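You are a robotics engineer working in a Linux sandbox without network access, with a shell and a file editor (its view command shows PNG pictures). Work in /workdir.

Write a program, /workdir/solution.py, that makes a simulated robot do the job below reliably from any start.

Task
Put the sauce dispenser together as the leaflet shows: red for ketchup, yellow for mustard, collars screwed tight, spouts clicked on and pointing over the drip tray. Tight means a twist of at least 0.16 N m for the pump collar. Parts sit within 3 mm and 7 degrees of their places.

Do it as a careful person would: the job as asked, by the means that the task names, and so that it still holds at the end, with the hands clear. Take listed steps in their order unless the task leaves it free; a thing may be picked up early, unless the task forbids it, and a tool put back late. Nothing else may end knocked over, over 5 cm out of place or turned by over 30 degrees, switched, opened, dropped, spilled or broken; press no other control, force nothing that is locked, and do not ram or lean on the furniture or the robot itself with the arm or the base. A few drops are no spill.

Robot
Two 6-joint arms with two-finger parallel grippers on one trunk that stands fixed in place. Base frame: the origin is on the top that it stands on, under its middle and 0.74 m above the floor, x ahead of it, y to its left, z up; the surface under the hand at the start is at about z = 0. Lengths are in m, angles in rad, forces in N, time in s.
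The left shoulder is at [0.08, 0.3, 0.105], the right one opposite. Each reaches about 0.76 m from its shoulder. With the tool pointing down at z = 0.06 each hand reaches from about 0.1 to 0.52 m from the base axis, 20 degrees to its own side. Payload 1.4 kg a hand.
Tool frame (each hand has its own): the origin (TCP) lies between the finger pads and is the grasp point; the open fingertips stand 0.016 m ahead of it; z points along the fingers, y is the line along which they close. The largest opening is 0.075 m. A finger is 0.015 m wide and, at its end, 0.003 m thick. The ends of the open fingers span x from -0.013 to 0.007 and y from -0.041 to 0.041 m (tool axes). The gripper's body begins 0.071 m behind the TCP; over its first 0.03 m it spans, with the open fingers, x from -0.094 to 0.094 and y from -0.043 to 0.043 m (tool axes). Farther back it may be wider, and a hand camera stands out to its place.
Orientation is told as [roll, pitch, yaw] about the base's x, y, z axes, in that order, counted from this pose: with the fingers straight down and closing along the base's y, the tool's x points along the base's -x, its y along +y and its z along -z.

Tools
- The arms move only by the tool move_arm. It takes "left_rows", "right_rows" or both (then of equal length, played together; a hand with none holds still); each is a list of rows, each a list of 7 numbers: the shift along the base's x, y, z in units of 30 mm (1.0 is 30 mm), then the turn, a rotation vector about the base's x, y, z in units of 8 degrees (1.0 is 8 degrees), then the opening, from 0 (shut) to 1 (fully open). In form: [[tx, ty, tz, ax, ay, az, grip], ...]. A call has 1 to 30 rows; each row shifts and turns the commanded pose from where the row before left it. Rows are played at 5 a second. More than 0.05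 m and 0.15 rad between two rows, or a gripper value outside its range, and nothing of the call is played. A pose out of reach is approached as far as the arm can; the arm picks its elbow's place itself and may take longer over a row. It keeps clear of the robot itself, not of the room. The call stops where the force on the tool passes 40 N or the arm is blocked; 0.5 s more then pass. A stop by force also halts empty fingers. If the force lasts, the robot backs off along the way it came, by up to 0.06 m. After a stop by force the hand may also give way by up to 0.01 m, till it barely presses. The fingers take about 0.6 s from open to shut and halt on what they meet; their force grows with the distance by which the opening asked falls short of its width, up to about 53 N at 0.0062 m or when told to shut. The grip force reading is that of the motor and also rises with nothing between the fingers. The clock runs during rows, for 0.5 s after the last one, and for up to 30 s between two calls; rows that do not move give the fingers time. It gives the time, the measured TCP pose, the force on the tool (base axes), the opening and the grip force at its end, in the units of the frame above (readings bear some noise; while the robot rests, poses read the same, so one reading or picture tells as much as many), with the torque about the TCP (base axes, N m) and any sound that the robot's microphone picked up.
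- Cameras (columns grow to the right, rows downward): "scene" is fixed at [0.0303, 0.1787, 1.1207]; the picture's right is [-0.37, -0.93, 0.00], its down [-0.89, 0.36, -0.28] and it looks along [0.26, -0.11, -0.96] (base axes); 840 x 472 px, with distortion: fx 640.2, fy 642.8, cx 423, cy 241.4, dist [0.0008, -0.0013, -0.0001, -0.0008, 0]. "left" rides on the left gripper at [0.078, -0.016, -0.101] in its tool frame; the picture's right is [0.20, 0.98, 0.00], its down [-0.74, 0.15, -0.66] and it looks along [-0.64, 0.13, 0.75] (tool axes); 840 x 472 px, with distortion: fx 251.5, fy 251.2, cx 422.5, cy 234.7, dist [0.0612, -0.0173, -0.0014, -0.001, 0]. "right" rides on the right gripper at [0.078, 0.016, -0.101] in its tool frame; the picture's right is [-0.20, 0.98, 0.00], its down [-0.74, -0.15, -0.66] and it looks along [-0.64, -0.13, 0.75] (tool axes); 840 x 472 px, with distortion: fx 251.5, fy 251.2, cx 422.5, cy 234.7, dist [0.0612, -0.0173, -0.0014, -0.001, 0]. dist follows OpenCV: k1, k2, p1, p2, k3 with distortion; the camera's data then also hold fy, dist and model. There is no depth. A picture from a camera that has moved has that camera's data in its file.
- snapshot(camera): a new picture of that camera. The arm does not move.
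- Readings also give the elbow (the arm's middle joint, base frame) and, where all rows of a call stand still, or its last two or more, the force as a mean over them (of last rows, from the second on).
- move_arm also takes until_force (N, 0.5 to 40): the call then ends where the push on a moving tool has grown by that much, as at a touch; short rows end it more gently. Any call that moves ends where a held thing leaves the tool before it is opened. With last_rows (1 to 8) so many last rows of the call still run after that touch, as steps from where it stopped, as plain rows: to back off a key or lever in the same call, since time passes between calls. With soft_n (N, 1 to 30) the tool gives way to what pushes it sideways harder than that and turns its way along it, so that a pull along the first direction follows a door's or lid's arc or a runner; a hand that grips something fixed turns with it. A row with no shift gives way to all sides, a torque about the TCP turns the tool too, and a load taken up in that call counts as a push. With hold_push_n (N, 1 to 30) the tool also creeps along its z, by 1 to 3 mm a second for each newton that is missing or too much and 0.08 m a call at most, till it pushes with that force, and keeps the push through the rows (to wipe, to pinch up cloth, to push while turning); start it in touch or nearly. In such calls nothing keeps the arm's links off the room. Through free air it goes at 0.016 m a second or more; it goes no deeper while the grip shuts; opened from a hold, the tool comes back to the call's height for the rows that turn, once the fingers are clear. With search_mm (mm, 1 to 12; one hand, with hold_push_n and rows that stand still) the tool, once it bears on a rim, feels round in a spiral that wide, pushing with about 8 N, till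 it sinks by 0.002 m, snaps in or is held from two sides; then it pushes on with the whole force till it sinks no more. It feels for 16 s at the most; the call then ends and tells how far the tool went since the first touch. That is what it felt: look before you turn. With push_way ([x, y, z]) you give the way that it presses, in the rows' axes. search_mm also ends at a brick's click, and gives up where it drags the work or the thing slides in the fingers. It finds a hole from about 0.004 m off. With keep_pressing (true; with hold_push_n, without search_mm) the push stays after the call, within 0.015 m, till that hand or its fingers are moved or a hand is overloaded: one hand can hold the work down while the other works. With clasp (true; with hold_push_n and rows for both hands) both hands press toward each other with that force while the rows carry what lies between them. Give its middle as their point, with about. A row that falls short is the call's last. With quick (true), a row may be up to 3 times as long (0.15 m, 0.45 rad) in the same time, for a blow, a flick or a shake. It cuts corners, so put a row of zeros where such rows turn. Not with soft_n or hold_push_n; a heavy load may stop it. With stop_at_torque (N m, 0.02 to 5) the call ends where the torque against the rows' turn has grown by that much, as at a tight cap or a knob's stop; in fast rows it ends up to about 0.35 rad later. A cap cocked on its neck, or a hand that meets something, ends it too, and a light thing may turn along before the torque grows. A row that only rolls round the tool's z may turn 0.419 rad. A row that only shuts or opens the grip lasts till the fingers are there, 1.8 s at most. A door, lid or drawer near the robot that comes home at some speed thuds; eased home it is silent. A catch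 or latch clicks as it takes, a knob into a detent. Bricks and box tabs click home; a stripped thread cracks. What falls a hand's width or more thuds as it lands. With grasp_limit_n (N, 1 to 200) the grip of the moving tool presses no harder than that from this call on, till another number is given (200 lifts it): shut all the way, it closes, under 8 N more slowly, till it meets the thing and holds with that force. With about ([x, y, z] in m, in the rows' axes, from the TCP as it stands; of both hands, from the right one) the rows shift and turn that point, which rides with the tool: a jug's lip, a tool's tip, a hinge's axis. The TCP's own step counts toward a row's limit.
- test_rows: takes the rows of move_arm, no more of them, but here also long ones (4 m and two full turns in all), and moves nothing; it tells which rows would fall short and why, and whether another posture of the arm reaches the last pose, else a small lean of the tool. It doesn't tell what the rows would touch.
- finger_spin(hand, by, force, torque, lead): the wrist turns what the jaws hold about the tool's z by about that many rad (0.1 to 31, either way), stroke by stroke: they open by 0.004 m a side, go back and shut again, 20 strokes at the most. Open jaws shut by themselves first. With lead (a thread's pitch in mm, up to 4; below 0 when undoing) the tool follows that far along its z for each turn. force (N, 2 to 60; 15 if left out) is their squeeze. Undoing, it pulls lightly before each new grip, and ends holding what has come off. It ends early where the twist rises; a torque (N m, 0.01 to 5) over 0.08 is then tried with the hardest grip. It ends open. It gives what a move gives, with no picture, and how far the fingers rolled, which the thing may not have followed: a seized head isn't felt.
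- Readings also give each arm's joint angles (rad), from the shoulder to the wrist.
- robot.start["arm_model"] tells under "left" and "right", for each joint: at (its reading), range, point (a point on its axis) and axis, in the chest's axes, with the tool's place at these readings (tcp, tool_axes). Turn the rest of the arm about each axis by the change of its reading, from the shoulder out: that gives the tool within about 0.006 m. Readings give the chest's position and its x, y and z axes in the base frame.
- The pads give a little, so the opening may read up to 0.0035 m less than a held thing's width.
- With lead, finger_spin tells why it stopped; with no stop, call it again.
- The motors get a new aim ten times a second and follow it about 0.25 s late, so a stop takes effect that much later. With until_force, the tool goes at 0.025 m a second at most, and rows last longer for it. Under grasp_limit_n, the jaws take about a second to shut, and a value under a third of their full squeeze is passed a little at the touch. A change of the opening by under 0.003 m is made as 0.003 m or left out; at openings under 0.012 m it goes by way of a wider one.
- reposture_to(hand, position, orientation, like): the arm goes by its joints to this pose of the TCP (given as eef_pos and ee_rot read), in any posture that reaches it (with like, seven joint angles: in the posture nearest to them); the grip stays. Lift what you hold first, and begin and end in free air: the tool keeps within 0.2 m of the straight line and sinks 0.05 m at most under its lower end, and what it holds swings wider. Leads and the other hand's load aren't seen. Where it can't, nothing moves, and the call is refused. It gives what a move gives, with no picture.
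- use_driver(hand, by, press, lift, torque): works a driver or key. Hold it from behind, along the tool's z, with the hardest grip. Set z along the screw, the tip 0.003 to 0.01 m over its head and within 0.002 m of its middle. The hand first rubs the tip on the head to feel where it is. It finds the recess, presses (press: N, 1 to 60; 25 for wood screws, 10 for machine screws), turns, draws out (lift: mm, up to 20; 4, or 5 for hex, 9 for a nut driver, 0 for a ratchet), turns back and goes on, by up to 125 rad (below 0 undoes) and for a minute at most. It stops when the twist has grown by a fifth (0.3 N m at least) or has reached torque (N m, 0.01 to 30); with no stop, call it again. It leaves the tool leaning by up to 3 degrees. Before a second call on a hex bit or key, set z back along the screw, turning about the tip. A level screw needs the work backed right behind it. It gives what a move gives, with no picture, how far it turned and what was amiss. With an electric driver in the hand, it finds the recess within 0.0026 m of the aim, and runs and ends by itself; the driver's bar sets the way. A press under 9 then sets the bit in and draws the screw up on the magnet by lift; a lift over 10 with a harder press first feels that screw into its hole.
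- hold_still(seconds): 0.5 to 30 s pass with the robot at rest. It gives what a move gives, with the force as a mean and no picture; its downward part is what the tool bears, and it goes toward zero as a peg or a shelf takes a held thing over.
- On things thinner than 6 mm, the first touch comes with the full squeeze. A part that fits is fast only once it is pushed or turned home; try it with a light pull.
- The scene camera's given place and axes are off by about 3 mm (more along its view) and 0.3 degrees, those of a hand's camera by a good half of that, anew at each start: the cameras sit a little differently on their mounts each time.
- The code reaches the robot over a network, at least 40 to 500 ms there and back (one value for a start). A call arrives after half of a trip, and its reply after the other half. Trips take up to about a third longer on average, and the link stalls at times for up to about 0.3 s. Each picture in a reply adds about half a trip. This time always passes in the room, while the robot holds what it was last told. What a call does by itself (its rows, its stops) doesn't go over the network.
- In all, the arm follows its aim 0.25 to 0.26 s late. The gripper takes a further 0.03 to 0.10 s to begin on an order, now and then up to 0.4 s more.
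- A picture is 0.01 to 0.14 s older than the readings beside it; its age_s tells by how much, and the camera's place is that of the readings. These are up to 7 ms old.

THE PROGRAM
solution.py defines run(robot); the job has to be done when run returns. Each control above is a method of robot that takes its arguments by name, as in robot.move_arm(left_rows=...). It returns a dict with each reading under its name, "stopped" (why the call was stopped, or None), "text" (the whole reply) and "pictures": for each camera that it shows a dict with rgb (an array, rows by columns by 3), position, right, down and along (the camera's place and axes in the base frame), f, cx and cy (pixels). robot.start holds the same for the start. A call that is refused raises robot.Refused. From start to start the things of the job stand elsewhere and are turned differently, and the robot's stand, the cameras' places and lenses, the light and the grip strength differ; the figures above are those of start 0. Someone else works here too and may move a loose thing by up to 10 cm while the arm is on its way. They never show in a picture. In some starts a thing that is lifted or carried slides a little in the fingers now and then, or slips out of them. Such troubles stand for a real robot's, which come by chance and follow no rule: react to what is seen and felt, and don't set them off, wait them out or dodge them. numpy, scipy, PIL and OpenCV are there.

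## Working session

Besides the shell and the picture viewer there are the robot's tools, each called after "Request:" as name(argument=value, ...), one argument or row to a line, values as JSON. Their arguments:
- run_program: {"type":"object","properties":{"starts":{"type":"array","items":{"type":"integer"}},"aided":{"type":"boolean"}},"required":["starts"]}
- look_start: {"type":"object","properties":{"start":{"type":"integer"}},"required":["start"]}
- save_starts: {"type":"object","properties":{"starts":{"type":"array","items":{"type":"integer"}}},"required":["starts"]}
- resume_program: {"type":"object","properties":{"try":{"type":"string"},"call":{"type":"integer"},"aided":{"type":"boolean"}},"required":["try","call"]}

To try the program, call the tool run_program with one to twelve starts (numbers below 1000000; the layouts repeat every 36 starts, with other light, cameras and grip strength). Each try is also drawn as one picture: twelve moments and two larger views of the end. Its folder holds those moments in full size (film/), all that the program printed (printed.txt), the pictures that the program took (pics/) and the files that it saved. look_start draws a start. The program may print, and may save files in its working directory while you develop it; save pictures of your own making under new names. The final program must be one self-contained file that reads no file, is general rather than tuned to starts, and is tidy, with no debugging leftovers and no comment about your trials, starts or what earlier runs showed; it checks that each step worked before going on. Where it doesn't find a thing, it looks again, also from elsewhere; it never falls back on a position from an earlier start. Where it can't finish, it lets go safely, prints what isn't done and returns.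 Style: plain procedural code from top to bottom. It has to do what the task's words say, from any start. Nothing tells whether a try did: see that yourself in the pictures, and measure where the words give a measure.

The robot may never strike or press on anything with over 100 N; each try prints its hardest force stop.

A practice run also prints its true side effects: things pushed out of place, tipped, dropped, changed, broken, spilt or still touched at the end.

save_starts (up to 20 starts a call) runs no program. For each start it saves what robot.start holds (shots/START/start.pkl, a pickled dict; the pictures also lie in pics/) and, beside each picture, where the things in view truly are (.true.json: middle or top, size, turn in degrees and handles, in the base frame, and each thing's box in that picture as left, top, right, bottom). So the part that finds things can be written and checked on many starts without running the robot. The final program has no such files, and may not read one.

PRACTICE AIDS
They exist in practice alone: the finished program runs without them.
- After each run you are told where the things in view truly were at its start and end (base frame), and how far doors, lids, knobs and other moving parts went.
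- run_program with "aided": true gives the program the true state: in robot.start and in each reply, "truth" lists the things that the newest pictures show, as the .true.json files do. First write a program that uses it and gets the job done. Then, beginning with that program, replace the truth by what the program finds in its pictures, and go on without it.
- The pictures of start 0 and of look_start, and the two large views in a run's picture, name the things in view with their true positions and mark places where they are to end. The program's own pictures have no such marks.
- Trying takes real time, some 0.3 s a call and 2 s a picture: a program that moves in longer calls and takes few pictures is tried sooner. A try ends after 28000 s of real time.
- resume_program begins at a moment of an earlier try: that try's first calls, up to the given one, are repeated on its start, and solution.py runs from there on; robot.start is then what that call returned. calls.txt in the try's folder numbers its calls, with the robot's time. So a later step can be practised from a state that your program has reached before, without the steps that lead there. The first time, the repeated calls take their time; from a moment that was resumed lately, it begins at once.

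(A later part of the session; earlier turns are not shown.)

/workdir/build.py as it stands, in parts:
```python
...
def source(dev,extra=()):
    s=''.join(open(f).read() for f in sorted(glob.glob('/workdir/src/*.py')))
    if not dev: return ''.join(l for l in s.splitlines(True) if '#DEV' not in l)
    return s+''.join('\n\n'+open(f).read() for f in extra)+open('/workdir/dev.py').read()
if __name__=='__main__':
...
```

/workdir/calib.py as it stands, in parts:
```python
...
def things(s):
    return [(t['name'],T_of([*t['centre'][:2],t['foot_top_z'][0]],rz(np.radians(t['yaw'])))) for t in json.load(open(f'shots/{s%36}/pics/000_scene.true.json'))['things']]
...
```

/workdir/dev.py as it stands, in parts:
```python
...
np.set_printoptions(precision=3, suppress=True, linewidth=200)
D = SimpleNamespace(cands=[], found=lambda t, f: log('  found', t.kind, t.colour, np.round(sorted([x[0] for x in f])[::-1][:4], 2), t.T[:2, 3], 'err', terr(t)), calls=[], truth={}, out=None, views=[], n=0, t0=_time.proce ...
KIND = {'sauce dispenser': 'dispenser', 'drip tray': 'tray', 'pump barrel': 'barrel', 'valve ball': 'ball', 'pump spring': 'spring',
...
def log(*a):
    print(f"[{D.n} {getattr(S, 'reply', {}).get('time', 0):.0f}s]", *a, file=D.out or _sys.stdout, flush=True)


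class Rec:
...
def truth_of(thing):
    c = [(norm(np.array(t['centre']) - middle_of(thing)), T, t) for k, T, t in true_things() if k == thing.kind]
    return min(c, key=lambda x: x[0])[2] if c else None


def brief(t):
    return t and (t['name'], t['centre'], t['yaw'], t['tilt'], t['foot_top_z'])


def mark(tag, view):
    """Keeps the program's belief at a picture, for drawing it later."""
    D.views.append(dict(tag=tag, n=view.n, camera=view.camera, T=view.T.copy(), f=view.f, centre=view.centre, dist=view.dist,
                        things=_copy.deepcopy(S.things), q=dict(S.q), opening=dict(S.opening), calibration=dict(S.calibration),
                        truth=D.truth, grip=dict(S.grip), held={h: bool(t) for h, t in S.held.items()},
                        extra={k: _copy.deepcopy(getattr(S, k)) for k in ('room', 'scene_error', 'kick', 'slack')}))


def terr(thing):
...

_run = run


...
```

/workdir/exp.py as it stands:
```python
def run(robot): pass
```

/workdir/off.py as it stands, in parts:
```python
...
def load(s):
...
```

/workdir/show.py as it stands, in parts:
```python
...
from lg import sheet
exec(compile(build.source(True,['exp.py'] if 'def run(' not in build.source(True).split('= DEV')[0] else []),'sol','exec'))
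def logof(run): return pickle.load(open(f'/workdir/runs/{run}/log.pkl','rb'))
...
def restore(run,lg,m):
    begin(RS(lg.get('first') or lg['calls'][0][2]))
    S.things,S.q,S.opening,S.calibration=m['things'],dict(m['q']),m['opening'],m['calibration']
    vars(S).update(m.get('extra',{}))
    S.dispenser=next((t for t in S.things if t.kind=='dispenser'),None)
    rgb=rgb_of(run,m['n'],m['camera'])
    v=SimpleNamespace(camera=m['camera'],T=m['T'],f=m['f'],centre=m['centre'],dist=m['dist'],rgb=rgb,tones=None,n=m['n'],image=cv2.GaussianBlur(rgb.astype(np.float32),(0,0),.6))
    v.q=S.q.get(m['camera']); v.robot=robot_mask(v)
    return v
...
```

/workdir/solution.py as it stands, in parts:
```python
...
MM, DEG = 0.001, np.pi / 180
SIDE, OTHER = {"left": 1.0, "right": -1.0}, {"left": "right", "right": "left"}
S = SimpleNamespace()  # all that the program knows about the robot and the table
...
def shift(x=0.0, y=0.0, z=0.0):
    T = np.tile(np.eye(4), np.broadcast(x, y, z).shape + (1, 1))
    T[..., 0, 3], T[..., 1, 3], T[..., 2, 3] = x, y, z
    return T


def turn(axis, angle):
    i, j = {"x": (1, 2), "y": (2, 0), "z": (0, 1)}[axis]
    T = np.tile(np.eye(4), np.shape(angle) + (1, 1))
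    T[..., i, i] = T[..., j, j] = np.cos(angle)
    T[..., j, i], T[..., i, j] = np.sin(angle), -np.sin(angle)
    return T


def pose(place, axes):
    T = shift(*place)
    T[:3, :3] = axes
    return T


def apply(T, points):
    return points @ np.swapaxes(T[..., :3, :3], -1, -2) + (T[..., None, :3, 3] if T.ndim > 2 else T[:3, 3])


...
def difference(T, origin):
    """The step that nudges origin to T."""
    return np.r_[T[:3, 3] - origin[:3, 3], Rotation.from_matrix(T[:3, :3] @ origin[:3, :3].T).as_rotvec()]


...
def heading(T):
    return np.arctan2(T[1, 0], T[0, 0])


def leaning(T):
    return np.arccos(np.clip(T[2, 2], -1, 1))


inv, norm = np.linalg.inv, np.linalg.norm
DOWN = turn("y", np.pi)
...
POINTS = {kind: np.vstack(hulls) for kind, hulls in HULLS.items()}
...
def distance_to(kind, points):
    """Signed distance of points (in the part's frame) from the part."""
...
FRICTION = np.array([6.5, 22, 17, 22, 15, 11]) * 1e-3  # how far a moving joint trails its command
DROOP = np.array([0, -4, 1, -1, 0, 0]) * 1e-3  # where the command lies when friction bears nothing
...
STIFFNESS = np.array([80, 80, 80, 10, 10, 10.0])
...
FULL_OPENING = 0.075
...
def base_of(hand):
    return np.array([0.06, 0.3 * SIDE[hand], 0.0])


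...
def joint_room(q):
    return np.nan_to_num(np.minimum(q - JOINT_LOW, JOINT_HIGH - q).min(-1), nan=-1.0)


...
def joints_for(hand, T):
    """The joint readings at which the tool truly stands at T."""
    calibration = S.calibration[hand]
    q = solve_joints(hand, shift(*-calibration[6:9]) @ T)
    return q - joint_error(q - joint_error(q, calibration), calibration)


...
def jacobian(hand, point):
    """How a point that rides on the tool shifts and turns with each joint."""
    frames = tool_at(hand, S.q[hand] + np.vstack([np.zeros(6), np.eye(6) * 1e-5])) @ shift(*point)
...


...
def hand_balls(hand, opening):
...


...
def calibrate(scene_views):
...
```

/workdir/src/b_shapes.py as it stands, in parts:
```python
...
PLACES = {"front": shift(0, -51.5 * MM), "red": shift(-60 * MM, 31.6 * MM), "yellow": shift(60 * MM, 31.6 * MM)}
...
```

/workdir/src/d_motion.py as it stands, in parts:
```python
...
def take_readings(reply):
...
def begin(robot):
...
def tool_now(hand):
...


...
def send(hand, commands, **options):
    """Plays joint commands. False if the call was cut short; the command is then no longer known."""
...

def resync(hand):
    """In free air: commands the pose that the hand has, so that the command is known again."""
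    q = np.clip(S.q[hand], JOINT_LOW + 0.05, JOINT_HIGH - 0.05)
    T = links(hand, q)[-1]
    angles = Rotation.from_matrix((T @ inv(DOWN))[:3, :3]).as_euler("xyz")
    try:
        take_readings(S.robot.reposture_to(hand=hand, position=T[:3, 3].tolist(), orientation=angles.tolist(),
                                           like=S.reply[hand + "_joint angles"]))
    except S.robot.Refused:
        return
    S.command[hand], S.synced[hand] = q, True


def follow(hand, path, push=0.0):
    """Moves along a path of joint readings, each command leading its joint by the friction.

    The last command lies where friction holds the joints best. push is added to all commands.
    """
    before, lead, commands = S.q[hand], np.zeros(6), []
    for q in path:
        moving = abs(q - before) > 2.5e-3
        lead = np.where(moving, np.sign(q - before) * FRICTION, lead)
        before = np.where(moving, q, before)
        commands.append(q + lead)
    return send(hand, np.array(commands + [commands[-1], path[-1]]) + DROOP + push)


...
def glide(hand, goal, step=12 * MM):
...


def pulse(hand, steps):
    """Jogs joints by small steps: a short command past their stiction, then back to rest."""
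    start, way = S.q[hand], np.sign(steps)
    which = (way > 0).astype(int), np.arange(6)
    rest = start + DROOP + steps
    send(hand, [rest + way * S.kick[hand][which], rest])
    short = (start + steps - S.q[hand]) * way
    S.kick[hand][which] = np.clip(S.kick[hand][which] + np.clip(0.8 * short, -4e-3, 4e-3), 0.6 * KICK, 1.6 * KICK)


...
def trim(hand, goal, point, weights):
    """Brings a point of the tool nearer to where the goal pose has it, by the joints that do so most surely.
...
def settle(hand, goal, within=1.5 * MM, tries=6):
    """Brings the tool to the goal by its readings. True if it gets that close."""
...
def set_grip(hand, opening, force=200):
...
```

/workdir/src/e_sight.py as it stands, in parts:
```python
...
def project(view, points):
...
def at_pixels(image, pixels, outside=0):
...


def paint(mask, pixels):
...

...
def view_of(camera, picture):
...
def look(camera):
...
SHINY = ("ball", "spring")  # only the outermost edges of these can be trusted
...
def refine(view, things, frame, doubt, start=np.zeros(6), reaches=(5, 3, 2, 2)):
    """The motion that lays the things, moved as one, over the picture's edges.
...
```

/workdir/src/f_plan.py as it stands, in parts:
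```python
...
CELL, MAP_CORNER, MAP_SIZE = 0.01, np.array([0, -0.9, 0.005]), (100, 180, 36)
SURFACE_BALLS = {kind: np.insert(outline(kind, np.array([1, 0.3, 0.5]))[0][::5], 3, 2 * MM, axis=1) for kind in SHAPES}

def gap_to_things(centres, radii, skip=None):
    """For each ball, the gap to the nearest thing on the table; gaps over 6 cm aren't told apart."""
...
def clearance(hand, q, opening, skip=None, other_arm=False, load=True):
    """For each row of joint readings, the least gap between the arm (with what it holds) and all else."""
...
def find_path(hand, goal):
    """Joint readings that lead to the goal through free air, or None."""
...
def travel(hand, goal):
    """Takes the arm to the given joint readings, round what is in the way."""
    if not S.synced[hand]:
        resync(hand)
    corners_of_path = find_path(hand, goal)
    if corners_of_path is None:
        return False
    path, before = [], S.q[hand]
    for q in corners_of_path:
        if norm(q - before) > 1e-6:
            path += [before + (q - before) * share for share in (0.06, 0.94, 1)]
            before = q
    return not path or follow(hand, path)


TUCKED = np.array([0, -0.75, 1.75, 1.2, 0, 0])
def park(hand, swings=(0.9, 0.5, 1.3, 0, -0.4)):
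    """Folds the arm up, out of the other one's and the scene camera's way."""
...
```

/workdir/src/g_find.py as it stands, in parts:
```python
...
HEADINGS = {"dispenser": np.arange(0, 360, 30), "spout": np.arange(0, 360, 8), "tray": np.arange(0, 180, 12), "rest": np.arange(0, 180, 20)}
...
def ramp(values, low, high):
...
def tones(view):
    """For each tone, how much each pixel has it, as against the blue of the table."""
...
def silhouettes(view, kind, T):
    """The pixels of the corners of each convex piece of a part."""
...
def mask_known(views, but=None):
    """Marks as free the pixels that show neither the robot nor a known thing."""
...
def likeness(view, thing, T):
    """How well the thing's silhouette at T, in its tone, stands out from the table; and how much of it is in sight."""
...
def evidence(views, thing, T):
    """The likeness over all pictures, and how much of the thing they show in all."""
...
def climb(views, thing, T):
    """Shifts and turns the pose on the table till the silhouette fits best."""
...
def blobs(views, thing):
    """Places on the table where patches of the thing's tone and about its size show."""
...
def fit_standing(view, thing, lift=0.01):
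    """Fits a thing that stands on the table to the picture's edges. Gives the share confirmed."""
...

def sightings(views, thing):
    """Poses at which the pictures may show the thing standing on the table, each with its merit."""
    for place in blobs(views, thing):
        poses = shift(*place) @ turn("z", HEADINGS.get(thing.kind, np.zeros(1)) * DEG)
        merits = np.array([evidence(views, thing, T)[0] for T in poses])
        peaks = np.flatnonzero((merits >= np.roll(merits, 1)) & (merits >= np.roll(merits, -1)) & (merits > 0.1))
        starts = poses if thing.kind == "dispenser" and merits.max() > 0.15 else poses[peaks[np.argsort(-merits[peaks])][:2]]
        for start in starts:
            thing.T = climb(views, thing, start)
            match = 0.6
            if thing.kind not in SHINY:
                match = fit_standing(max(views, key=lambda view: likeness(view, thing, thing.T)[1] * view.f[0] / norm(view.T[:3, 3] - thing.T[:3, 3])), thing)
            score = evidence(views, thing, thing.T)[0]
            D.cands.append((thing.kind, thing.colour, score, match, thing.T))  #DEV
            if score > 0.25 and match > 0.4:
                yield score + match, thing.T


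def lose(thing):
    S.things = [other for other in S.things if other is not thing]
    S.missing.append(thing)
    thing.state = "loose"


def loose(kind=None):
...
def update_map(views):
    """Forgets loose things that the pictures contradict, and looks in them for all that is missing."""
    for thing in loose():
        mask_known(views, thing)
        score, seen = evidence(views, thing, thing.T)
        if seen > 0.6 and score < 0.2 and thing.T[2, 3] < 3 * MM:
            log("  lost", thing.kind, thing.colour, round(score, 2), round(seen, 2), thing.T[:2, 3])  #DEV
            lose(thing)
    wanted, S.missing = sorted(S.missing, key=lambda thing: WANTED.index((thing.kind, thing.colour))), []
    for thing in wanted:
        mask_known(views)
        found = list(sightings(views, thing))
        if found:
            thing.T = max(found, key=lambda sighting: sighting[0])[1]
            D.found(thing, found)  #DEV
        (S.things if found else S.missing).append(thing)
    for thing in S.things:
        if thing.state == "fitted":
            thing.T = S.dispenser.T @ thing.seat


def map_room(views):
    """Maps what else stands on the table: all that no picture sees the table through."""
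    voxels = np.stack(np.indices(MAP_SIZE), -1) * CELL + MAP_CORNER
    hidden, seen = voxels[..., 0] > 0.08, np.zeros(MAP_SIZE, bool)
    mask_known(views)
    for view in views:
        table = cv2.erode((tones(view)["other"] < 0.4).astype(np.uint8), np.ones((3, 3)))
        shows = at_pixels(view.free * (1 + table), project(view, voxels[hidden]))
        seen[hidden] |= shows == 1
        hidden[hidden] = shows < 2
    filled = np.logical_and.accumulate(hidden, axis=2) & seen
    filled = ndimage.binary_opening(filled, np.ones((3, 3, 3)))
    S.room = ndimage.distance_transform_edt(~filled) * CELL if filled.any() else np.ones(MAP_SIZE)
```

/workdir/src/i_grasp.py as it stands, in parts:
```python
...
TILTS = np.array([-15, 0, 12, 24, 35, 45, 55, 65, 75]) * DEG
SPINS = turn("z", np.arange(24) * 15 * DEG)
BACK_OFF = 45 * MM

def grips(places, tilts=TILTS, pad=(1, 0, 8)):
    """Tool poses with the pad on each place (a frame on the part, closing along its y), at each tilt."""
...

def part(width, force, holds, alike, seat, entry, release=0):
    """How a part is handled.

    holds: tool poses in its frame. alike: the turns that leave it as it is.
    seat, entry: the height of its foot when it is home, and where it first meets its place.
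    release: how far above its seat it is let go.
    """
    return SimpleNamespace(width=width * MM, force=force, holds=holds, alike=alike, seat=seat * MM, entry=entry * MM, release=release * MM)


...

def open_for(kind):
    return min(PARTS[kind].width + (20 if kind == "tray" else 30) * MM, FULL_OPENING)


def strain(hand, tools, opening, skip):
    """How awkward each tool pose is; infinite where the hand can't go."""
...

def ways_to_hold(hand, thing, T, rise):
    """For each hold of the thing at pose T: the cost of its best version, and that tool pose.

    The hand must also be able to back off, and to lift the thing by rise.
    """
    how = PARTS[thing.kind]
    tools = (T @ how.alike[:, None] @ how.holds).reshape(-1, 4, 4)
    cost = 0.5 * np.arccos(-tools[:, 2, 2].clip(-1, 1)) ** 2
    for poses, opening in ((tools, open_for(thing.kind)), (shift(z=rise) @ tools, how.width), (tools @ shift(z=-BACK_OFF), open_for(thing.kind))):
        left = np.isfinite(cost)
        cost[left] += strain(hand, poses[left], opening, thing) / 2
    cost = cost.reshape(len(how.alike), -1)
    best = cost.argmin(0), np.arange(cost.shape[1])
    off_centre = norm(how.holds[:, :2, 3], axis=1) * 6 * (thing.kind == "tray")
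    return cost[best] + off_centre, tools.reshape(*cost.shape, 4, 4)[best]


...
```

```bash
cd /workdir && python3 - <<'E'
p='/workdir/src/g_find.py'; s=open(p).read()
a=s.index('def sightings'); b=s.index('def lose')
s=s[:a]+'''def sightings(views, thing):
    """Poses at which the pictures may show the thing standing on the table, each with its merit."""
    starts = []
    for place in blobs(views, thing):
        poses = shift(*place) @ turn("z", HEADINGS.get(thing.kind, np.zeros(1)) * DEG)
        merits = np.array([evidence(views, thing, T)[0] for T in poses])
        peaks = (merits >= np.roll(merits, 1)) & (merits >= np.roll(merits, -1)) | (thing is S.dispenser)
        starts += [(merit, T) for merit, T in zip(merits[peaks], poses[peaks]) if merit > 0.1]
    for _, start in sorted(starts, key=lambda start: -start[0])[:18 if thing is S.dispenser else 5]:
        thing.T, match = climb(views, thing, start), 0.6
        if thing.kind not in SHINY:
            match = fit_standing(max(views, key=lambda view: detail(view, thing)), thing)
        score = evidence(views, thing, thing.T)[0]
        D.cands.append((thing.kind, thing.colour, score, match, thing.T))  #DEV
        if score > 0.27 and match > 0.4:
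            yield score + match, thing.T


def detail(view, thing):
    """How well a picture shows the thing: the share in sight, weighed by its size there."""
    return likeness(view, thing, thing.T)[1] ** 2 * view.f[0] / norm(view.T[:3, 3] - thing.T[:3, 3])


'''+s[b:]
s=s.replace('''            D.found(thing, found)  #DEV
''','''            clear_room(thing)
            D.found(thing, found)  #DEV
''')
a=s.index('def map_room')
s=s[:a]+'''def map_room(views):
    """Maps what else stands on the table: all that no picture sees the table through."""
    hidden, seen = VOXELS[..., 0] > 0.08, np.zeros(MAP_SIZE, bool)
    mask_known(views)
    for view in views:
        table = cv2.erode((tones(view)["other"] < 0.4).astype(np.uint8), np.ones((3, 3)))
        shows = at_pixels(view.free * (1 + table), project(view, VOXELS[hidden]))
        seen[hidden] |= shows == 1
        hidden[hidden] = shows < 2
    set_room(ndimage.binary_opening(np.logical_and.accumulate(hidden, axis=2) & seen, np.ones((3, 3, 3))))


def set_room(filled):
    S.room = ndimage.distance_transform_edt(~filled) * CELL if filled.any() else np.ones(MAP_SIZE)


def clear_room(thing):
    """Takes a thing that has now been found off the map of unknown things."""
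    filled = S.room == 0
    own = distance_to(thing.kind, apply(inv(thing.T), VOXELS[filled])) < 25 * MM
    if own.any():
        filled[filled] = ~own
        set_room(ndimage.binary_opening(filled, np.ones((3, 3, 3))))
'''
open(p,'w').write(s)

p='/workdir/src/f_plan.py'; s=open(p).read()
s=s.replace('''SURFACE_BALLS =''','''VOXELS = np.stack(np.indices(MAP_SIZE), -1) * CELL + MAP_CORNER
SURFACE_BALLS =''')
s=s.replace('''    if not S.synced[hand]:
        resync(hand)
    corners_of_path = find_path(hand, goal)
''','''    resync(hand)
    corners_of_path = find_path(hand, goal) if joint_room(goal) > -0.03 else None
''').replace('''    return not path or follow(hand, path)''','''    return not path or follow(hand, path)''')
open(p,'w').write(s)

p='/workdir/src/d_motion.py'; s=open(p).read()
s=s.replace('''    """In free air: commands the pose that the hand has, so that the command is known again."""
''','''    """Where the command isn't known: commands the pose that the hand has."""
    if S.synced[hand]:
        return
''')
s=s.replace('''def follow(hand, path, push=0.0):
    """Moves along a path of joint readings, each command leading its joint by the friction.

    The last command lies where friction holds the joints best. push is added to all commands.
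    """
''','''def leading(hand, path):
    """Commands for a path of joint readings, each leading its joint by the friction."""
''').replace('''    return send(hand, np.array(commands + [commands[-1], path[-1]]) + DROOP + push)
''','''    return np.array(commands + commands[-1:]) + DROOP


def follow(hand, path):
    """Moves along a path of joint readings. The last command lies where friction holds the joints best."""
    resync(hand)
    return send(hand, [*leading(hand, path), path[-1] + DROOP])


def relax(hand):
    resync(hand)
    send(hand, [S.q[hand] + DROOP])
''')
s=s.replace('''    start, way = S.q[hand], np.sign(steps)''','''    resync(hand)
    start, way = S.q[hand], np.sign(steps)''')
open(p,'w').write(s)

p='/workdir/src/e_sight.py'; s=open(p).read()
s+='''

def refit(view, things, frame, doubt, start, enough=0.55):
    """refine(), but where the fit is poor it is tried again from starts all round."""
    best = refine(view, things, frame, doubt, start, (7, 4, 2, 2))
    if best[1] < enough:
        steps = np.diag(np.multiply(doubt, [MM] * 3 + [DEG] * 3)) @ np.kron(np.eye(2), frame[:3, :3].T)
        tries = [refine(view, things, frame, np.multiply(doubt, 2), start + size * step, (7, 4, 2, 2))
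                 for step, spread in zip(steps, doubt) if spread > 1 for size in (-4, -2, 2, 4)]
        rival = max(tries, key=lambda fit: fit[1])
        log("    refit", things[0].kind, round(best[1], 2), round(rival[1], 2))  #DEV
        if rival[1] > best[1] + 0.1:
            return rival
    return best


def fit_near(view, thing, nominal, frame, doubt, enough=0.55):
    """Fits the thing to the picture, from where it is believed to be and drawn toward the nominal pose."""
    start = difference(thing.T @ inv(nominal) @ frame, frame)
    thing.T = nominal
    motion, match = refit(view, [thing], frame, doubt, start, enough)
    thing.T = motion @ nominal
    return match
'''
open(p,'w').write(s)

p='/workdir/src/i_grasp.py'; s=open(p).read()
a=s.index('def part('); b=s.index('def open_for')
s=s[:a]+'''def part(width, holds, alike, seat, entry, release, capture, force=200):
    """How a part is handled.

    holds: tool poses in its frame. alike: the turns that leave it as it is.
    seat, entry, release: the height of its foot when it is home, where it meets its place, and where it is let go.
    capture: how far off it may be and still go in.
    """
    return SimpleNamespace(width=width * MM, holds=holds, alike=alike, seat=seat * MM, entry=entry * MM,
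                           release=release * MM, capture=capture * MM, force=force)


TRAY_HOLDS = grips([shift(0, -23 * MM, 19 * MM) @ spin @ shift(x * MM) for spin in SPINS[::12] for x in (-30, -45, -75)]
                   + [shift(93 * MM, 0, 19 * MM) @ spin for spin in SPINS[6::12]])
SPOUT_HOLDS = grips(shift(z=14 * MM) @ turn("z", np.add.outer([90, 270], [0, -20, 20, -40, 40]) * DEG))
SPOUT_HOLDS = SPOUT_HOLDS[distance_to("spout", apply(SPOUT_HOLDS, hand_balls("left", 36 * MM)[:, :3])).min(1) > 1.5 * MM]
BALL_TURNS = (SPINS[:, None] @ shift(z=9.5 * MM) @ turn("y", -TILTS) @ shift(z=-9.5 * MM)).reshape(-1, 4, 4)
PARTS = {
    "tray": part(2, TRAY_HOLDS, SPINS[::12], 4, 10, 5, 2),
    "barrel": part(36, grips(shift(z=91 * MM)), SPINS, 29, 104, 31, 2.4),
    "ball": part(19, grips(shift(z=9.5 * MM), TILTS[1:2], (2, 0, 11)), BALL_TURNS, 33.5, 124, 128, 4, force=25),
    "spring": part(26, grips(shift(z=32 * MM)), SPINS, 55, 126, 108, 1.1),
    "plunger": part(13, grips(shift(z=68 * MM)), SPINS, 95, 126, 97, 2.4),
    "collar": part(47.4, grips(shift(z=34 * MM)), SPINS, 92, 139, 104, 2.2),
    "spout": part(34, SPOUT_HOLDS, SPINS[:1], 163, 175, 164, 1.5),
}
ROD_TOP = PARTS["spout"].entry


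def approach_height(kind):
    """Where a part's foot comes to before it goes down to its place; a collar has to clear the rod."""
    return (ROD_TOP if kind == "collar" else PARTS[kind].entry) + 16 * MM


'''+s[b:]
a=s.index('def ways_to_hold')
s=s[:a]+'''def ways_to_hold(hand, thing, T, rise, holds):
    """For each hold of the thing at pose T: the cost of its best version, and that tool pose.

    The hand must also be able to back off, and to lift the thing by rise.
    """
    how = PARTS[thing.kind]
    tools = (T @ how.alike[:, None] @ holds).reshape(-1, 4, 4)
    cost = 0.5 * np.arccos(-tools[:, 2, 2].clip(-1, 1)) ** 2
    for poses, opening in ((tools, open_for(thing.kind)), (shift(z=rise) @ tools, how.width), (tools @ shift(z=-BACK_OFF), open_for(thing.kind))):
        left = np.isfinite(cost)
        cost[left] += strain(hand, poses[left], opening, thing) / 2
    cost = cost.reshape(len(how.alike), -1)
    best = cost.argmin(0), np.arange(cost.shape[1])
    off_centre = norm(holds[:, :2, 3], axis=1) ** 2 * 100 * (thing.kind == "tray")
    return cost[best] + off_centre, tools.reshape(*cost.shape, 4, 4)[best]


def options(thing, T, rise=LIFT):
    return {hand: ways_to_hold(hand, thing, T, rise, PARTS[thing.kind].holds) for hand in SIDE}


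def cheapest(thing, take, put, goal):
    """The best plan for one hand to take the thing and put it at the goal, from the options for each."""
    hand = min(SIDE, key=lambda hand: (take[hand][0] + put[hand][0]).min())
    costs = take[hand][0] + put[hand][0]
    k = costs.argmin()
    return SimpleNamespace(thing=thing, hand=hand, cost=costs[k], take=take[hand][1][k], put=put[hand][1][k], goal=goal)


def free_spots(thing):
    """Poses in which the thing can be set down well clear of all else, the handiest first."""
    places = np.array([[x, y, 0] for x in np.arange(0.16, 0.53, 0.04) for y in np.arange(-0.52, 0.53, 0.04)])
    gap = gap_to_things(places + [0, 0, 0.015], np.ptp(POINTS[thing.kind][:, :2], axis=0).min() / 2, thing)
    reach = np.array([norm(places - base_of(hand), axis=1) for hand in SIDE])
    merit = 4 * gap - np.maximum(reach.max(0), 0.36) - 3 * np.maximum(0.22 - reach.min(0), 0)
    chosen = []
    for place in places[np.argsort(-merit)][np.sort(-merit) < 1]:
        if len(chosen) < 14 and all(norm(place - other) > 0.07 for other in chosen):
            spins = SPINS[::3] if thing.kind == "spout" else SPINS[:12:3] if thing.kind == "tray" else SPINS[:1]
            poses = shift(*place) @ spins
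            poses = poses[gap_to_things(apply(poses, SURFACE_BALLS[thing.kind][:, :3]), 0, thing).min(1) > 25 * MM]
            chosen += [place] * bool(len(poses))
            yield from poses


def plan_detour(thing, take, put):
    """Where no hand can bring the thing straight to its place: the best move to a spot from which one can."""
    best, least = None, np.inf
    for spot in free_spots(thing):
        there = options(thing, spot)
        plan = cheapest(thing, take, there, spot)
        cost = plan.cost + min(cheapest(thing, there, put, None).cost, 20 + min(there[hand][0].min() for hand in SIDE))
        if cost < least:
            best, least = plan, cost
    return best
'''
s=s.replace("BACK_OFF = 45 * MM","BACK_OFF, LIFT = 45 * MM, 35 * MM")
open(p,'w').write(s)
E
cat > src/j_handle.py <<'E'


# ---------------------------------------------------------------- picking up and setting down

class Setback(Exception):
    """Something didn't go as planned; the step is taken up again."""


def need(condition, trouble):
    if not condition:
        raise Setback(trouble)


def go_to(hand, tool):
    """Travels to a tool pose. What pictures told of the arm's error doesn't hold there."""
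    S.slack[hand] = np.eye(4)
    take_readings(S.reply)
    need(travel(hand, joints_for(hand, tool)), "no free way for the arm")


def add_slack(view, correction):
    """Corrects where the picture's camera, and with it the hand, is believed to be."""
    hand = view.camera
    S.slack[hand], view.T = correction @ S.slack[hand], correction @ view.T
    if S.held[hand]:
        S.held[hand].T = correction @ S.held[hand].T


def see_loose(hand, thing):
    """Finds the thing in the hand's picture. Gives how far from its supposed place it is."""
    view, before = look(hand), thing.T
    if before[2, 3] > 3 * MM or leaning(before) > 1 * DEG:
        score = match = fit_near(view, thing, before, before, [3, 3, 3, 2, 2, 2 if thing.kind in HEADINGS else 0.01])
    else:
        mask_known([view], thing)
        thing.T = climb([view], thing, before)
        match = fit_standing(view, thing, 1.5)
        score = evidence([view], thing, thing.T)[0]
        add_slack(view, shift(z=-thing.T[2, 3]))
        thing.T = shift(z=-thing.T[2, 3]) @ thing.T
    log("  loose", thing.kind, round(score, 2), round(match, 2), difference(thing.T, before)[:3] / MM, "err", terr(thing))  #DEV
    mark("loose", view)  #DEV
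    if score < 0.2 or match < 0.3:
        S.ghosts.append((thing.kind, before[:3, 3]))
        lose(thing)
        update_map([look("scene"), view])
        raise Setback(f"the {thing.kind} is no longer where it was")
    return norm(thing.T[:3, 3] - before[:3, 3])


def holding(hand):
    return S.opening[hand] > max(PARTS[S.held[hand].kind].width - 5 * MM, 0.8 * MM)


def see_held(view):
    """Measures how the part sits in the fingers."""
    hand = view.camera
    thing, tool = S.held[hand], tool_now(hand)
    need(holding(hand), f"the {thing.kind} slipped out of the fingers")
    match = fit_near(view, thing, tool @ thing.taken, tool, [1.5, 0.7, 1.5, 0.5, 2, 0.5], 0.5)
    thing.in_hand = inv(tool) @ thing.T
    D.held = f"held {match:.2f} {difference(inv(tool) @ thing.T @ inv(thing.taken), np.eye(4)) / [MM, MM, MM, DEG, DEG, DEG]}"  #DEV
    need(match > 0.3, f"the {thing.kind} doesn't sit in the fingers as it should")


def pick(plan):
    """Takes the thing and lifts it. Its frame is then the one that it is to have at the plan's goal."""
    hand, thing, how = plan.hand, plan.thing, PARTS[plan.thing.kind]
    hold = inv(thing.T) @ plan.take
    log("PICK", thing.kind, hand, round(plan.cost, 2), "tilt", round(np.arccos(-plan.take[2, 2]) / DEG), round(np.arccos(-plan.put[2, 2]) / DEG), "at", thing.T[:2, 3], "to", plan.goal[:3, 3])  #DEV
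    park(OTHER[hand])
    set_grip(hand, open_for(thing.kind))
    go_to(hand, plan.take @ shift(z=-BACK_OFF))
    need(see_loose(hand, thing) < 20 * MM, f"the {thing.kind} has been moved")
    settle(hand, thing.T @ hold @ shift(z=-BACK_OFF), 4 * MM)
    need(glide(hand, thing.T @ hold @ shift(z=-3 * MM)), f"the hand can't get to the {thing.kind}")
    need(see_loose(hand, thing) < 10 * MM, f"the {thing.kind} has been moved")
    settle(hand, thing.T @ hold)
    log("  miss", difference(thing.T @ hold, tool_now(hand))[:3] / MM)  #DEV
    need(norm(difference(thing.T @ hold, tool_now(hand))[:3]) < 4 * MM, f"the hand can't get to the {thing.kind}")
    set_grip(hand, 0, how.force)
    in_hand = inv(tool_now(hand)) @ thing.T
    thing.in_hand = thing.taken = shift(y=-apply(in_hand, hold[:3, 3])[1]) @ in_hand
    thing.state, S.held[hand] = "held", thing
    need(holding(hand) and S.opening[hand] < how.width + 4 * MM, f"the fingers missed the {thing.kind}")
    glide(hand, shift(z=LIFT) @ tool_now(hand))
    view = look(hand)
    see_held(view)
    log("  lifted", round(S.opening[hand] / MM, 1), D.held, "err", terr(thing))  #DEV
    mark("lifted", view)  #DEV
    relabel = hold @ inv(plan.put) @ plan.goal
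    thing.in_hand = thing.taken = thing.in_hand @ relabel
    take_readings(S.reply)


def sink(hand, done, steps=10):
    """Lets the hand down by the shoulder alone, a little at a time. True once done(), False if it meets something."""
    stalls = 0
    for _ in range(steps):
        if done() or stalls == 2:
            break
        before = S.q[hand][1]
        resync(hand)
        send(hand, [S.q[hand] + DROOP + np.eye(6)[1] * (FRICTION[1] + 0.011 + 0.008 * stalls)] * 2)
        stalls = stalls + 1 if S.q[hand][1] - before < 0.004 + 0.004 * stalls else 0
        D.sunk.append(round(float(tool_now(hand)[2, 3] / MM), 1))  #DEV
    relax(hand)
    return done()


def back_off(hand):
    away = tool_now(hand) @ shift(z=-BACK_OFF)
    return glide(hand, away) or glide(hand, shift(z=BACK_OFF) @ tool_now(hand))


def let_go(hand):
    thing = S.held[hand]
    set_grip(hand, open_for(thing.kind))
    thing.state, S.held[hand] = "loose", None
    back_off(hand)


def set_down(hand, spot):
    thing = S.held[hand]
    go_to(hand, shift(z=LIFT) @ spot @ inv(thing.in_hand))
    need(holding(hand), f"the {thing.kind} slipped out of the fingers")
    over = shift(z=7 * MM) @ spot @ inv(thing.in_hand)
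    glide(hand, over)
    settle(hand, over, 2 * MM)
    D.sunk = []  #DEV
    sink(hand, lambda: thing.T[2, 3] < -8 * MM)
    log("  set down", D.sunk, thing.T[:3, 3])  #DEV
    let_go(hand)
    thing.T = shift(*thing.T[:2, 3]) @ turn("z", heading(thing.T))


def put_aside(hand):
    """Sets what the hand holds down on the table, as it is held."""
    thing = S.held[hand]
    glide(hand, shift(z=LIFT) @ tool_now(hand))
    ways = [(*ways_to_hold(hand, thing, spot, LIFT, inv(thing.in_hand)[None]), spot) for spot in free_spots(thing)]
    need(ways, f"no room to set the {thing.kind} down")
    cost, tool, spot = min(ways, key=lambda way: way[0][0])
    need(np.isfinite(cost[0]), f"no room to set the {thing.kind} down")
    thing.in_hand = thing.taken = inv(tool[0]) @ spot
    set_down(hand, spot)


# ---------------------------------------------------------------- fitting a part

def seat_of(kind, place):
    return PLACES[place] @ shift(z=PARTS[kind].seat)


def fitted(kind, place):
    return next((t for t in S.things if t.state == "fitted" and t.kind == kind and t.place == place), None)


def take_bearings(hand, place):
    """Looks, and corrects the hand's believed pose by the dispenser in the picture."""
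    view = look(hand)
    frame = S.dispenser.T @ PLACES[place] @ shift(z=0.1 * (place != "front"))
    undo = inv(S.slack[hand])
    add_slack(view, undo)
    marks = [S.dispenser] + [t for t in S.things if t.state == "fitted" and t.kind in ("barrel", "collar")]
    held, S.things = S.things, [t for t in S.things if t.state != "held"]
    if S.held[hand]:
        mask = view.robot.astype(np.uint8)
        for pixels in silhouettes(view, S.held[hand].kind, S.held[hand].T):
            paint(mask, pixels)
        robot, view.robot = view.robot, cv2.dilate(mask, np.ones((5, 5))) > 0
    motion, match = refit(view, marks, frame, [4, 4, 3, 0.5, 0.5, 0.7], difference(undo @ frame, frame))
    if S.held[hand]:
        view.robot = robot
    S.things = held
    add_slack(view, inv(motion))
    D.bear = f"bear {match:.2f} {difference(motion @ frame, frame) / [MM, MM, MM, DEG, DEG, DEG]}"  #DEV
    if match < 0.45:
        mark("nobearing", view)  #DEV
        log(D.bear)  #DEV
        S.slack[hand] = np.eye(4)
        lose(S.dispenser)
        raise Setback("the dispenser is no longer where it was")
    return view


def find_mouth(view, kind, place):
    """The pose in which a part just meets its place: over the barrel's bore, or over the top of the rod."""
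    mouth = S.dispenser.T @ PLACES[place] @ shift(z=PARTS[kind].entry)
    if kind in ("collar", "spout"):
        plunger, upright = fitted("plunger", place), S.dispenser.T @ seat_of("plunger", place)
        fit_near(view, plunger, upright, upright, [0.6, 0.6, 0.3, 1.5, 1.5, 0.01], 0.4)
        mouth[:2, 3] = apply(plunger.T, POINTS["plunger"].max(0) * [0, 0, 1])[:2]
        log("  rod", (mouth[:2, 3] - upright[:2, 3]) / MM)  #DEV
    return mouth


def line_up(hand, place, goal):
    """Brings the held part to a little over the goal, from where the shoulder alone will take it there."""
    thing = S.held[hand]
    tilt, spin = {"tray": (0.06, 0.09), "spout": (0.015, 0.03)}.get(thing.kind, (0.015, 0.003))
    within = np.clip(0.35 * PARTS[thing.kind].capture, 0.45 * MM, 1 * MM)

    def state():
        arc = jacobian(hand, thing.in_hand[:3, 3])[:3, 1]
        weights = np.diag([1, 1, 0.2, tilt, tilt, spin])
        weights[:2, 2] = -arc[:2] / arc[2]
        over = shift(*arc / arc[2] * 4.5 * MM) @ goal
        error = weights @ difference(over, thing.T)
        return over, weights, max(norm(error[:2]) / within, norm(error[2:]) / (0.9 * MM))

    trims = 0  #DEV
    for looks in range(8):
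        view = take_bearings(hand, place)
        if thing.kind not in SHINY:
            see_held(view)
        if state()[2] < 1 + 0.1 * looks:
            break
        for _ in range(4):
            over, weights, miss = state()
            if miss < 0.9:
                break
            trims += 1  #DEV
            if norm(over[:3, 3] - thing.T[:3, 3]) > 8 * MM:
                glide(hand, over @ inv(thing.in_hand))
            else:
                trim(hand, over @ inv(thing.in_hand), thing.in_hand[:3, 3], weights)
    mark("hover", view)  #DEV
    log("  lined", looks, trims, round(state()[2], 1), D.bear, D.held, "rel", rel_err(thing))  #DEV
    need(holding(hand), f"the {thing.kind} slipped out of the fingers")
    need(state()[2] < 4, f"the {thing.kind} can't be lined up")


def enter(hand, place):
    """Feels the held part into its place. Each miss narrows down how wrong the pictures are, and so the next aim."""
    thing = S.held[hand]
    how, random = PARTS[thing.kind], np.random.default_rng(0)
    go_to(hand, S.dispenser.T @ PLACES[place] @ shift(z=approach_height(thing.kind)) @ inv(thing.in_hand))
    view = take_bearings(hand, place)
    mouth = find_mouth(view, thing.kind, place)
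    ray = (mouth[:3, 3] - view.T[:3, 3]) / norm(mouth[:3, 3] - view.T[:3, 3])
    errors = (0.7 * random.standard_t(4, (1500, 3)) + 1.3 * random.standard_t(4, (1500, 1)) * ray) * MM
    odds, aim = np.ones(len(errors)), np.zeros(3)
    for _ in range(9):
        if thing.kind != "ball":
            see_held(view)
        mark("high", view)  #DEV
        log("  high", D.bear, D.held, "rel", rel_err(thing), "aim", aim / MM)  #DEV
        if thing.kind == "collar":
            settle(hand, shift(z=thing.T[2, 3] - mouth[2, 3]) @ mouth @ inv(thing.in_hand), 3 * MM)
        glide(hand, shift(*aim) @ mouth @ shift(z=9 * MM) @ inv(thing.in_hand))
        line_up(hand, place, shift(*aim) @ mouth)
        depth = {"tray": 4.5, "ball": -10}.get(thing.kind, 6.5) * MM
        D.sunk = []  #DEV
        entered = sink(hand, lambda: thing.T[2, 3] < mouth[2, 3] + aim[2] - depth)
        log("  sunk", entered, D.sunk, (thing.T[:3, 3] - mouth[:3, 3]) / MM)  #DEV
        if entered:
            return aim * [1, 1, 0]
        true = thing.T[:3, 3] - mouth[:3, 3] + errors
        odds *= (0.1 + ramp(norm(true[:, :2], axis=1) / how.capture, 0.6, 1.2)) / (1 + ((true[:, 2] + 0.7 * MM) / (1.5 * MM)) ** 2) ** 2
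        chances = (norm(errors[:300, None, :2] - errors[:, :2], axis=2) < how.capture) @ odds
        aim = -np.r_[errors[chances.argmax(), :2], odds @ errors[:, 2] / odds.sum()]
        glide(hand, shift(z=16 * MM) @ tool_now(hand))
        view = take_bearings(hand, place)
    raise Setback(f"the {thing.kind} won't go into its place")


def lower(hand, goal):
    """Lowers the held part to the goal in short steps. Gives how far above it the part is stopped."""
    thing = S.held[hand]
    for _ in range(12):
        height = thing.T[2, 3] - goal[2, 3]
        step = min(height, 12 * MM)
        if height < 1.5 * MM:
            break
        glide(hand, shift(z=height - step) @ goal @ inv(thing.in_hand), 5 * MM)
        if thing.T[2, 3] - goal[2, 3] > height - 0.3 * step:
            break
    log("  lowered", (thing.T[:3, 3] - goal[:3, 3]) / MM, S.reply[hand + "_force"])  #DEV
    return thing.T[2, 3] - goal[2, 3]


def push_command(hand, point, force):
    """The change of the joint commands that makes a point of the tool push down with the force."""
    return -force * jacobian(hand, point)[2] / STIFFNESS


def click_on(hand):
    """Presses the spout down, harder and harder, till it clicks."""
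    foot, snaps = S.held[hand].in_hand[:3, 3], S.snaps
    for force in (3, 6, 9, 12, 15, 18, 21, 25, 29):
        down = np.linalg.solve(jacobian(hand, foot), [0, 0, -3 * MM, 0, 0, 0])
        resync(hand)
        send(hand, [S.q[hand] + DROOP + push_command(hand, foot, force) + down + (abs(down) > 0.002) * np.sign(down) * FRICTION] * 2)
        log("  press", force, S.reply[hand + "_force"], round(S.held[hand].T[2, 3] / MM, 1))  #DEV
        if S.snaps > snaps:
            break
    relax(hand)
    need(S.snaps > snaps, "the spout doesn't click on")


def check_seated(hand, thing, place):
    """Looks whether the part that was let go is in its place."""
    view = take_bearings(hand, place)
    seat = S.dispenser.T @ seat_of(thing.kind, place)
    if thing.kind in SHINY:
        barrel = fitted("barrel", place)
        match = refine(view, [barrel], barrel.T, [0.5] * 6, reaches=(2, 2))[1]
        log("  mouth", round(match, 2), D.bear)  #DEV
        mark("seated", view)  #DEV
        need(match > 0.4, f"the {thing.kind} didn't drop into the barrel")
        return
    start = shift(z=10 * MM) @ seat if thing.kind == "collar" else seat
    thing.T = start
    match = fit_near(view, thing, start, start, [1.5, 1.5, 3, 2, 2, 2 if thing.kind in HEADINGS else 0.01])
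    off = difference(thing.T, seat)
    log("  seated", round(match, 2), off / [MM, MM, MM, DEG, DEG, DEG], D.bear, brief(truth_of(thing)))  #DEV
    mark("seated", view)  #DEV
    rise = (apply(thing.T, POINTS[thing.kind]) - apply(seat, POINTS[thing.kind]))[:, 2].max()
    need(match > 0.4 and norm(off[:2]) < 4 * MM and rise < (20 if thing.kind == "collar" else 4) * MM, f"the {thing.kind} isn't in its place")


def fit(hand, place):
    thing = S.held[hand]
    how = PARTS[thing.kind]
    aim = enter(hand, place)
    short = lower(hand, shift(*aim) @ S.dispenser.T @ PLACES[place] @ shift(z=how.release))
    need(short < 8 * MM, f"the {thing.kind} jams")
    if thing.kind == "spout":
        click_on(hand)
    let_go(hand)
    if thing.kind in SHINY:
        thing.T = S.dispenser.T @ seat_of(thing.kind, place)
    check_seated(hand, thing, place)
    if thing.kind != "collar":
        thing.T = S.dispenser.T @ seat_of(thing.kind, place)
    thing.state, thing.place, thing.seat = "fitted", place, inv(S.dispenser.T) @ thing.T


# ---------------------------------------------------------------- screwing a collar down

SCREW_OPENING, PITCH = 68 * MM, 3 * MM


def plan_strokes(collar, place):
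    """The hand, the hold and the angles about the neck that give a long stroke."""
    angles, best = np.arange(-360, 360, 5) * DEG, None
    low, high = (S.dispenser.T @ seat_of("collar", place) @ shift(z=z) @ turn("z", angles[:72]) for z in (0, 11 * MM))
    for hand in SIDE:
        for hold in PARTS["collar"].holds:
            cost = np.max([strain(hand, tools, SCREW_OPENING, collar) for tools in (low @ hold, high @ hold)], axis=0)
            cost = np.tile(cost, 2)
            for count in (25, 21, 17, 13, 9, 6):
                worst = np.lib.stride_tricks.sliding_window_view(cost, count).max(1)
                total = worst.min() + 25 / count + 0.5 * np.arccos(-hold[2, 2]) ** 2
                if np.isfinite(total) and (best is None or total < best.cost):
                    best = SimpleNamespace(cost=total, hand=hand, hold=hold, angles=angles[worst.argmin():][:count])
    need(best, "no hand can turn the collar")
    return best


def screw_down(place):
    """Turns the collar clockwise in strokes. The light grip is a clutch: it slips once the collar is tight."""
    collar = fitted("collar", place)
    plan = plan_strokes(collar, place)
    hand, angles = plan.hand, plan.angles
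    log("SCREW", hand, round(np.arccos(-plan.hold[2, 2]) / DEG), angles[[0, -1]] / DEG, round(plan.cost, 2))  #DEV
    seat = S.dispenser.T @ seat_of("collar", place)

    def tools(angles):
        return shift(z=collar.T[2, 3] - seat[2, 3]) @ seat @ turn("z", angles) @ plan.hold

    def measure():
        view = take_bearings(hand, place)
        upright = shift(z=collar.T[2, 3] - seat[2, 3]) @ seat
        match = fit_near(view, collar, upright, upright, [0.5, 0.5, 2.5, 1, 1, 0.01])
        collar.seat = inv(S.dispenser.T) @ collar.T
        mark("screw", view)  #DEV
        D.held = f"{match:.2f} {brief(truth_of(collar))}"  #DEV
        need(match > 0.35, "the collar can't be seen on its neck")
        return collar.T[2, 3] - seat[2, 3]

    park(OTHER[hand])
    set_grip(hand, SCREW_OPENING)
    middle = angles[len(angles) // 2]
    go_to(hand, tools(middle) @ shift(z=-BACK_OFF))
    measure()
    need(glide(hand, tools(middle)), "the hand can't get to the collar")
    back, twists, force, slips = angles[len(angles) // 2:], [], 10, 0
    for _ in range(int(2200 * DEG / np.ptp(angles))):
        follow(hand, joints_for(hand, tools(back[1::2])))
        settle(hand, tools(angles[-1]), 3 * MM)
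        height = measure()
        settle(hand, tools(angles[-1]), 1.5 * MM)
        set_grip(hand, 0, force)
        need(abs(S.opening[hand] - PARTS["collar"].width) < 5 * MM, "the fingers missed the collar")
        send(hand, leading(hand, joints_for(hand, tools(angles[-2::-1]))) + push_command(hand, np.zeros(3), 3))
        twists.append(S.reply[hand + "_torque"][2])
        log("  stroke", round(height / MM, 1), force, round(S.reply[hand + "_grasp_force"], 1), S.reply[hand + "_torque"], S.reply[hand + "_force"], D.held, D.bear[:9])  #DEV
        relax(hand)
        set_grip(hand, SCREW_OPENING)
        back = angles
        if height < 1.5 * MM:
            slips += twists[-1] - np.median(twists) > 0.18
            if slips == 2:
                break
    height = measure()
    follow(hand, joints_for(hand, tools(angles[1:len(angles) // 2])))
    back_off(hand)
    need(slips == 2 and height < 2 * MM, "the collar isn't tight")
E
cat > src/k_job.py <<'E'


# ---------------------------------------------------------------- the job

STEPS = [("tray", "front")] + [(kind, place) for kind in ("barrel", "ball", "spring", "plunger") for place in ("red", "yellow")] \
    + [(kind, place) for place in ("red", "yellow") for kind in ("collar", "tighten")] + [("spout", "red"), ("spout", "yellow")]


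def still_missing():
    return [thing for thing in S.missing if thing.kind != "rest"]


def scene_views():
    """Pictures of the scene camera with the arms parked in two ways, so that they hide nothing in both."""
    views = []
    for swing in (-0.15, 1.0):
        for hand in SIDE:
            park(hand, (swing, swing + 0.3, swing - 0.3))
        views.append(look("scene"))
        mark("scene", views[-1])  #DEV
    return views


def look_around(views):
    """Looks all round both arms with the hand cameras till nothing is missing."""
    for swing in (0, -0.8, 0.8, -1.6, 1.6, -2.2):
        for hand in SIDE:
            if not still_missing():
                return
            S.slack[hand] = np.eye(4)
            poses = shift(*base_of(hand)) @ turn("z", swing * SIDE[hand]) @ shift(np.array([0.26, 0.2, 0.15]), 0, 0.25)
            q = joints_for(hand, poses @ turn("y", -20 * DEG) @ DOWN)
            q = q[joint_room(q) > 0.05]
            q = q[clearance(hand, q, FULL_OPENING) > 25 * MM]
            if len(q) and park(OTHER[hand]) and travel(hand, q[0]):
                views.append(look(hand))
                mark("around", views[-1])  #DEV
                update_map(views)


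def survey():
    """Maps the table and calibrates the arms."""
    views = [view_of("scene", S.robot.start["pictures"]["scene"])]
    for hand in SIDE:
        travel(hand, np.r_[S.q[hand][0], TUCKED[1:]])
    views += scene_views()
    update_map(views)
    need(all(thing is not S.dispenser for thing in S.missing), "the dispenser is nowhere to be seen")
    map_room(views)
    views = calibrate(views)
    update_map(views)
    look_around(views)
    map_room(views)
    for view in views:  #DEV
        mark("survey", view)  #DEV
    log("SURVEY", [(t.kind, terr(t)) for t in S.things if terr(t) is None or norm(terr(t)[:2]) > 6], "missing", [t.kind for t in S.missing])  #DEV


def parts_for(kind, place):
    return [thing for thing in loose(kind) if thing.colour in (None, place)]


def bring(kind, place):
    """Picks up a part for the place, by way of a spot on the table if need be. Gives the hand that has it."""
    for _ in range(4):
        update_map([look("scene")])
        if not parts_for(kind, place) or any(thing is S.dispenser for thing in S.missing):
            views = scene_views()
            update_map(views)
            look_around(views)
        need(parts_for(kind, place), f"the {kind} is nowhere to be seen")
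        need(all(thing is not S.dispenser for thing in S.missing), "the dispenser is nowhere to be seen")
        S.slack = {hand: np.eye(4) for hand in SIDE}
        goal = S.dispenser.T @ PLACES[place] @ shift(z=PARTS[kind].release)
        ways = [(thing, options(thing, thing.T), options(thing, goal, approach_height(kind) - PARTS[kind].release)) for thing in parts_for(kind, place)]
        plan = min((cheapest(thing, take, put, goal) for thing, take, put in ways), key=lambda plan: plan.cost)
        if plan.cost < 7:
            pick(plan)
            return plan.hand
        detours = [detour for detour in (plan_detour(*way) for way in ways) if detour]
        need(detours, f"no hand can reach the {kind}")
        plan = min(detours, key=lambda plan: plan.cost)
        pick(plan)
        set_down(plan.hand, plan.goal)
    raise Setback(f"no hand can bring the {kind} to its place")


def recover():
    """Leaves both hands empty and clear of things."""
    for hand in SIDE:
        thing = S.held[hand]
        if thing and holding(hand):
            try:
                put_aside(hand)
            except Setback as trouble:
                print("Setback:", trouble)
        if S.held[hand]:
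            let_go(hand)
            if thing.T[2, 3] > 5 * MM:
                lose(thing)
        elif clearance(hand, S.q[hand][None], S.opening[hand])[0] < 15 * MM:
            set_grip(hand, max(S.opening[hand], S.grip[hand] * FULL_OPENING))
            back_off(hand)


def carry_out(kind, place):
    for _ in range(6):
        try:
            if kind == "tighten":
                screw_down(place)
            else:
                fit(bring(kind, place), place)
            log("DONE", kind, place)  #DEV
            return True
        except Setback as trouble:
            print("Setback:", trouble)
            log("SETBACK", trouble)  #DEV
            recover()
    return False


def run(robot):
    begin(robot)
    steps = list(STEPS)
    try:
        survey()
        while steps and carry_out(*steps[0]):
            steps.pop(0)
            checkpoint(steps)  #DEV
    except Setback as trouble:
        print("Setback:", trouble)
    for hand in SIDE:
        park(hand)
    print("Not done: " + ", ".join(f"{kind} ({place})" for kind, place in steps) if steps else "The dispenser is put together.")
E
python3 - <<'E'
p='/workdir/dev.py'; s=open(p).read()
s=s.replace("D = SimpleNamespace(cands=[],","D = SimpleNamespace(held='', bear='', sunk=[], points=[], cands=[],")
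s=s.replace('''_run = run
''','''def rel_err(thing):
    e, d = terr(thing), terr(S.dispenser)
    return None if e is None or d is None else ((e[:3] - d[:3]).round(1), truth_of(thing)['tilt'])


def checkpoint(steps):
    state = {k: v for k, v in vars(S).items() if k not in ('robot', 'reply')}
    state['room'] = np.packbits(S.room == 0)
    D.points.append((D.n, list(steps), _copy.deepcopy(state)))
    dump()


def dump():
    _pickle.dump(dict(calls=D.calls, views=D.views, points=D.points, first=getattr(D, 'first', None)), open('log.pkl', 'wb'))


_run = run
''')
a=s.index('def run(robot):\n    replay'); 
s=s[:a]+'''def run(robot):
    D.out = open('dbg.txt', 'w')
    robot = Rec(robot)
    try:
        if RESUME:
            resumed(robot, *RESUME)
        else:
            _run(robot)
    except Exception:
        log(_tb.format_exc())
        print(_tb.format_exc()[-600:])
    log('cpu', round(_time.process_time() - D.t0))
    dump()


def resume(robot, run, n):
    """Takes up the state that an earlier try had at its checkpoint at call n."""
    lg = _pickle.load(open(f'/workdir/runs/{run}/log.pkl', 'rb'))
    D.first = lg.get('first') or lg['calls'][0][2]
    _, steps, state = [p for p in lg['points'] if p[0] == n][0]
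    vars(S).update(state)
    set_room(np.unpackbits(state['room']).reshape(MAP_SIZE) > 0)
    D.n, S.robot = n, robot
    take_readings(robot.start)
    return steps


def resumed(robot, run, n, then=None):
    steps = resume(robot, run, n)
    if then:
        return globals()[then](steps)
    while steps and carry_out(*steps[0]):
        steps.pop(0)
        checkpoint(steps)
    for hand in SIDE:
        park(hand)
    print('left', steps)
'''
s=s.replace("extra={k: _copy.deepcopy(getattr(S, k)) for k in ('room', 'scene_error', 'kick', 'slack')}))","extra={k: _copy.deepcopy(getattr(S, k)) for k in ('scene_error', 'slack')}))")
open(p,'w').write(s)
p='/workdir/build.py'; s=open(p).read()
s='''"""build.py final | dev [RUN CALL [function in exp.py]]"""
import sys,glob
def source(dev,resume=None):
    s=''.join(open(f).read() for f in sorted(glob.glob('/workdir/src/*.py')))
    if not dev: return ''.join(l for l in s.splitlines(True) if '#DEV' not in l)
    return s+open('/workdir/dev.py').read()+f'\\nRESUME = {resume!r}\\n'+(open('/workdir/exp.py').read() if resume and len(resume)>2 else '')
if __name__=='__main__':
    a=sys.argv[2:]
    s=source(sys.argv[1]=='dev',(a[0],int(a[1]),*a[2:]) if a else None); compile(s,'solution.py','exec')
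    open('/workdir/solution.py','w').write(s); print(len(s.splitlines()),'lines')
'''
open(p,'w').write(s)
p='/workdir/show.py'; s=open(p).read()
s=s.replace("build.source(True,['exp.py'] if 'def run(' not in build.source(True).split('= DEV')[0] else [])","build.source(True)")
s=s.replace("    S.things,S.q,S.opening,S.calibration=","    S.missing=[]; D.truth=m['truth']\n    S.things,S.q,S.opening,S.calibration=")
open(p,'w').write(s)
p='/workdir/src/k_job.py'; s=open(p).read()
s=s.replace("        survey()\n","        survey()\n        checkpoint(steps)  #DEV\n")
open(p,'w').write(s)
E
python3 build.py dev; python3 -m pyflakes solution.py 2>&1 | head
```

```text
1933 lines
python3.13: No module named pyflakes
```

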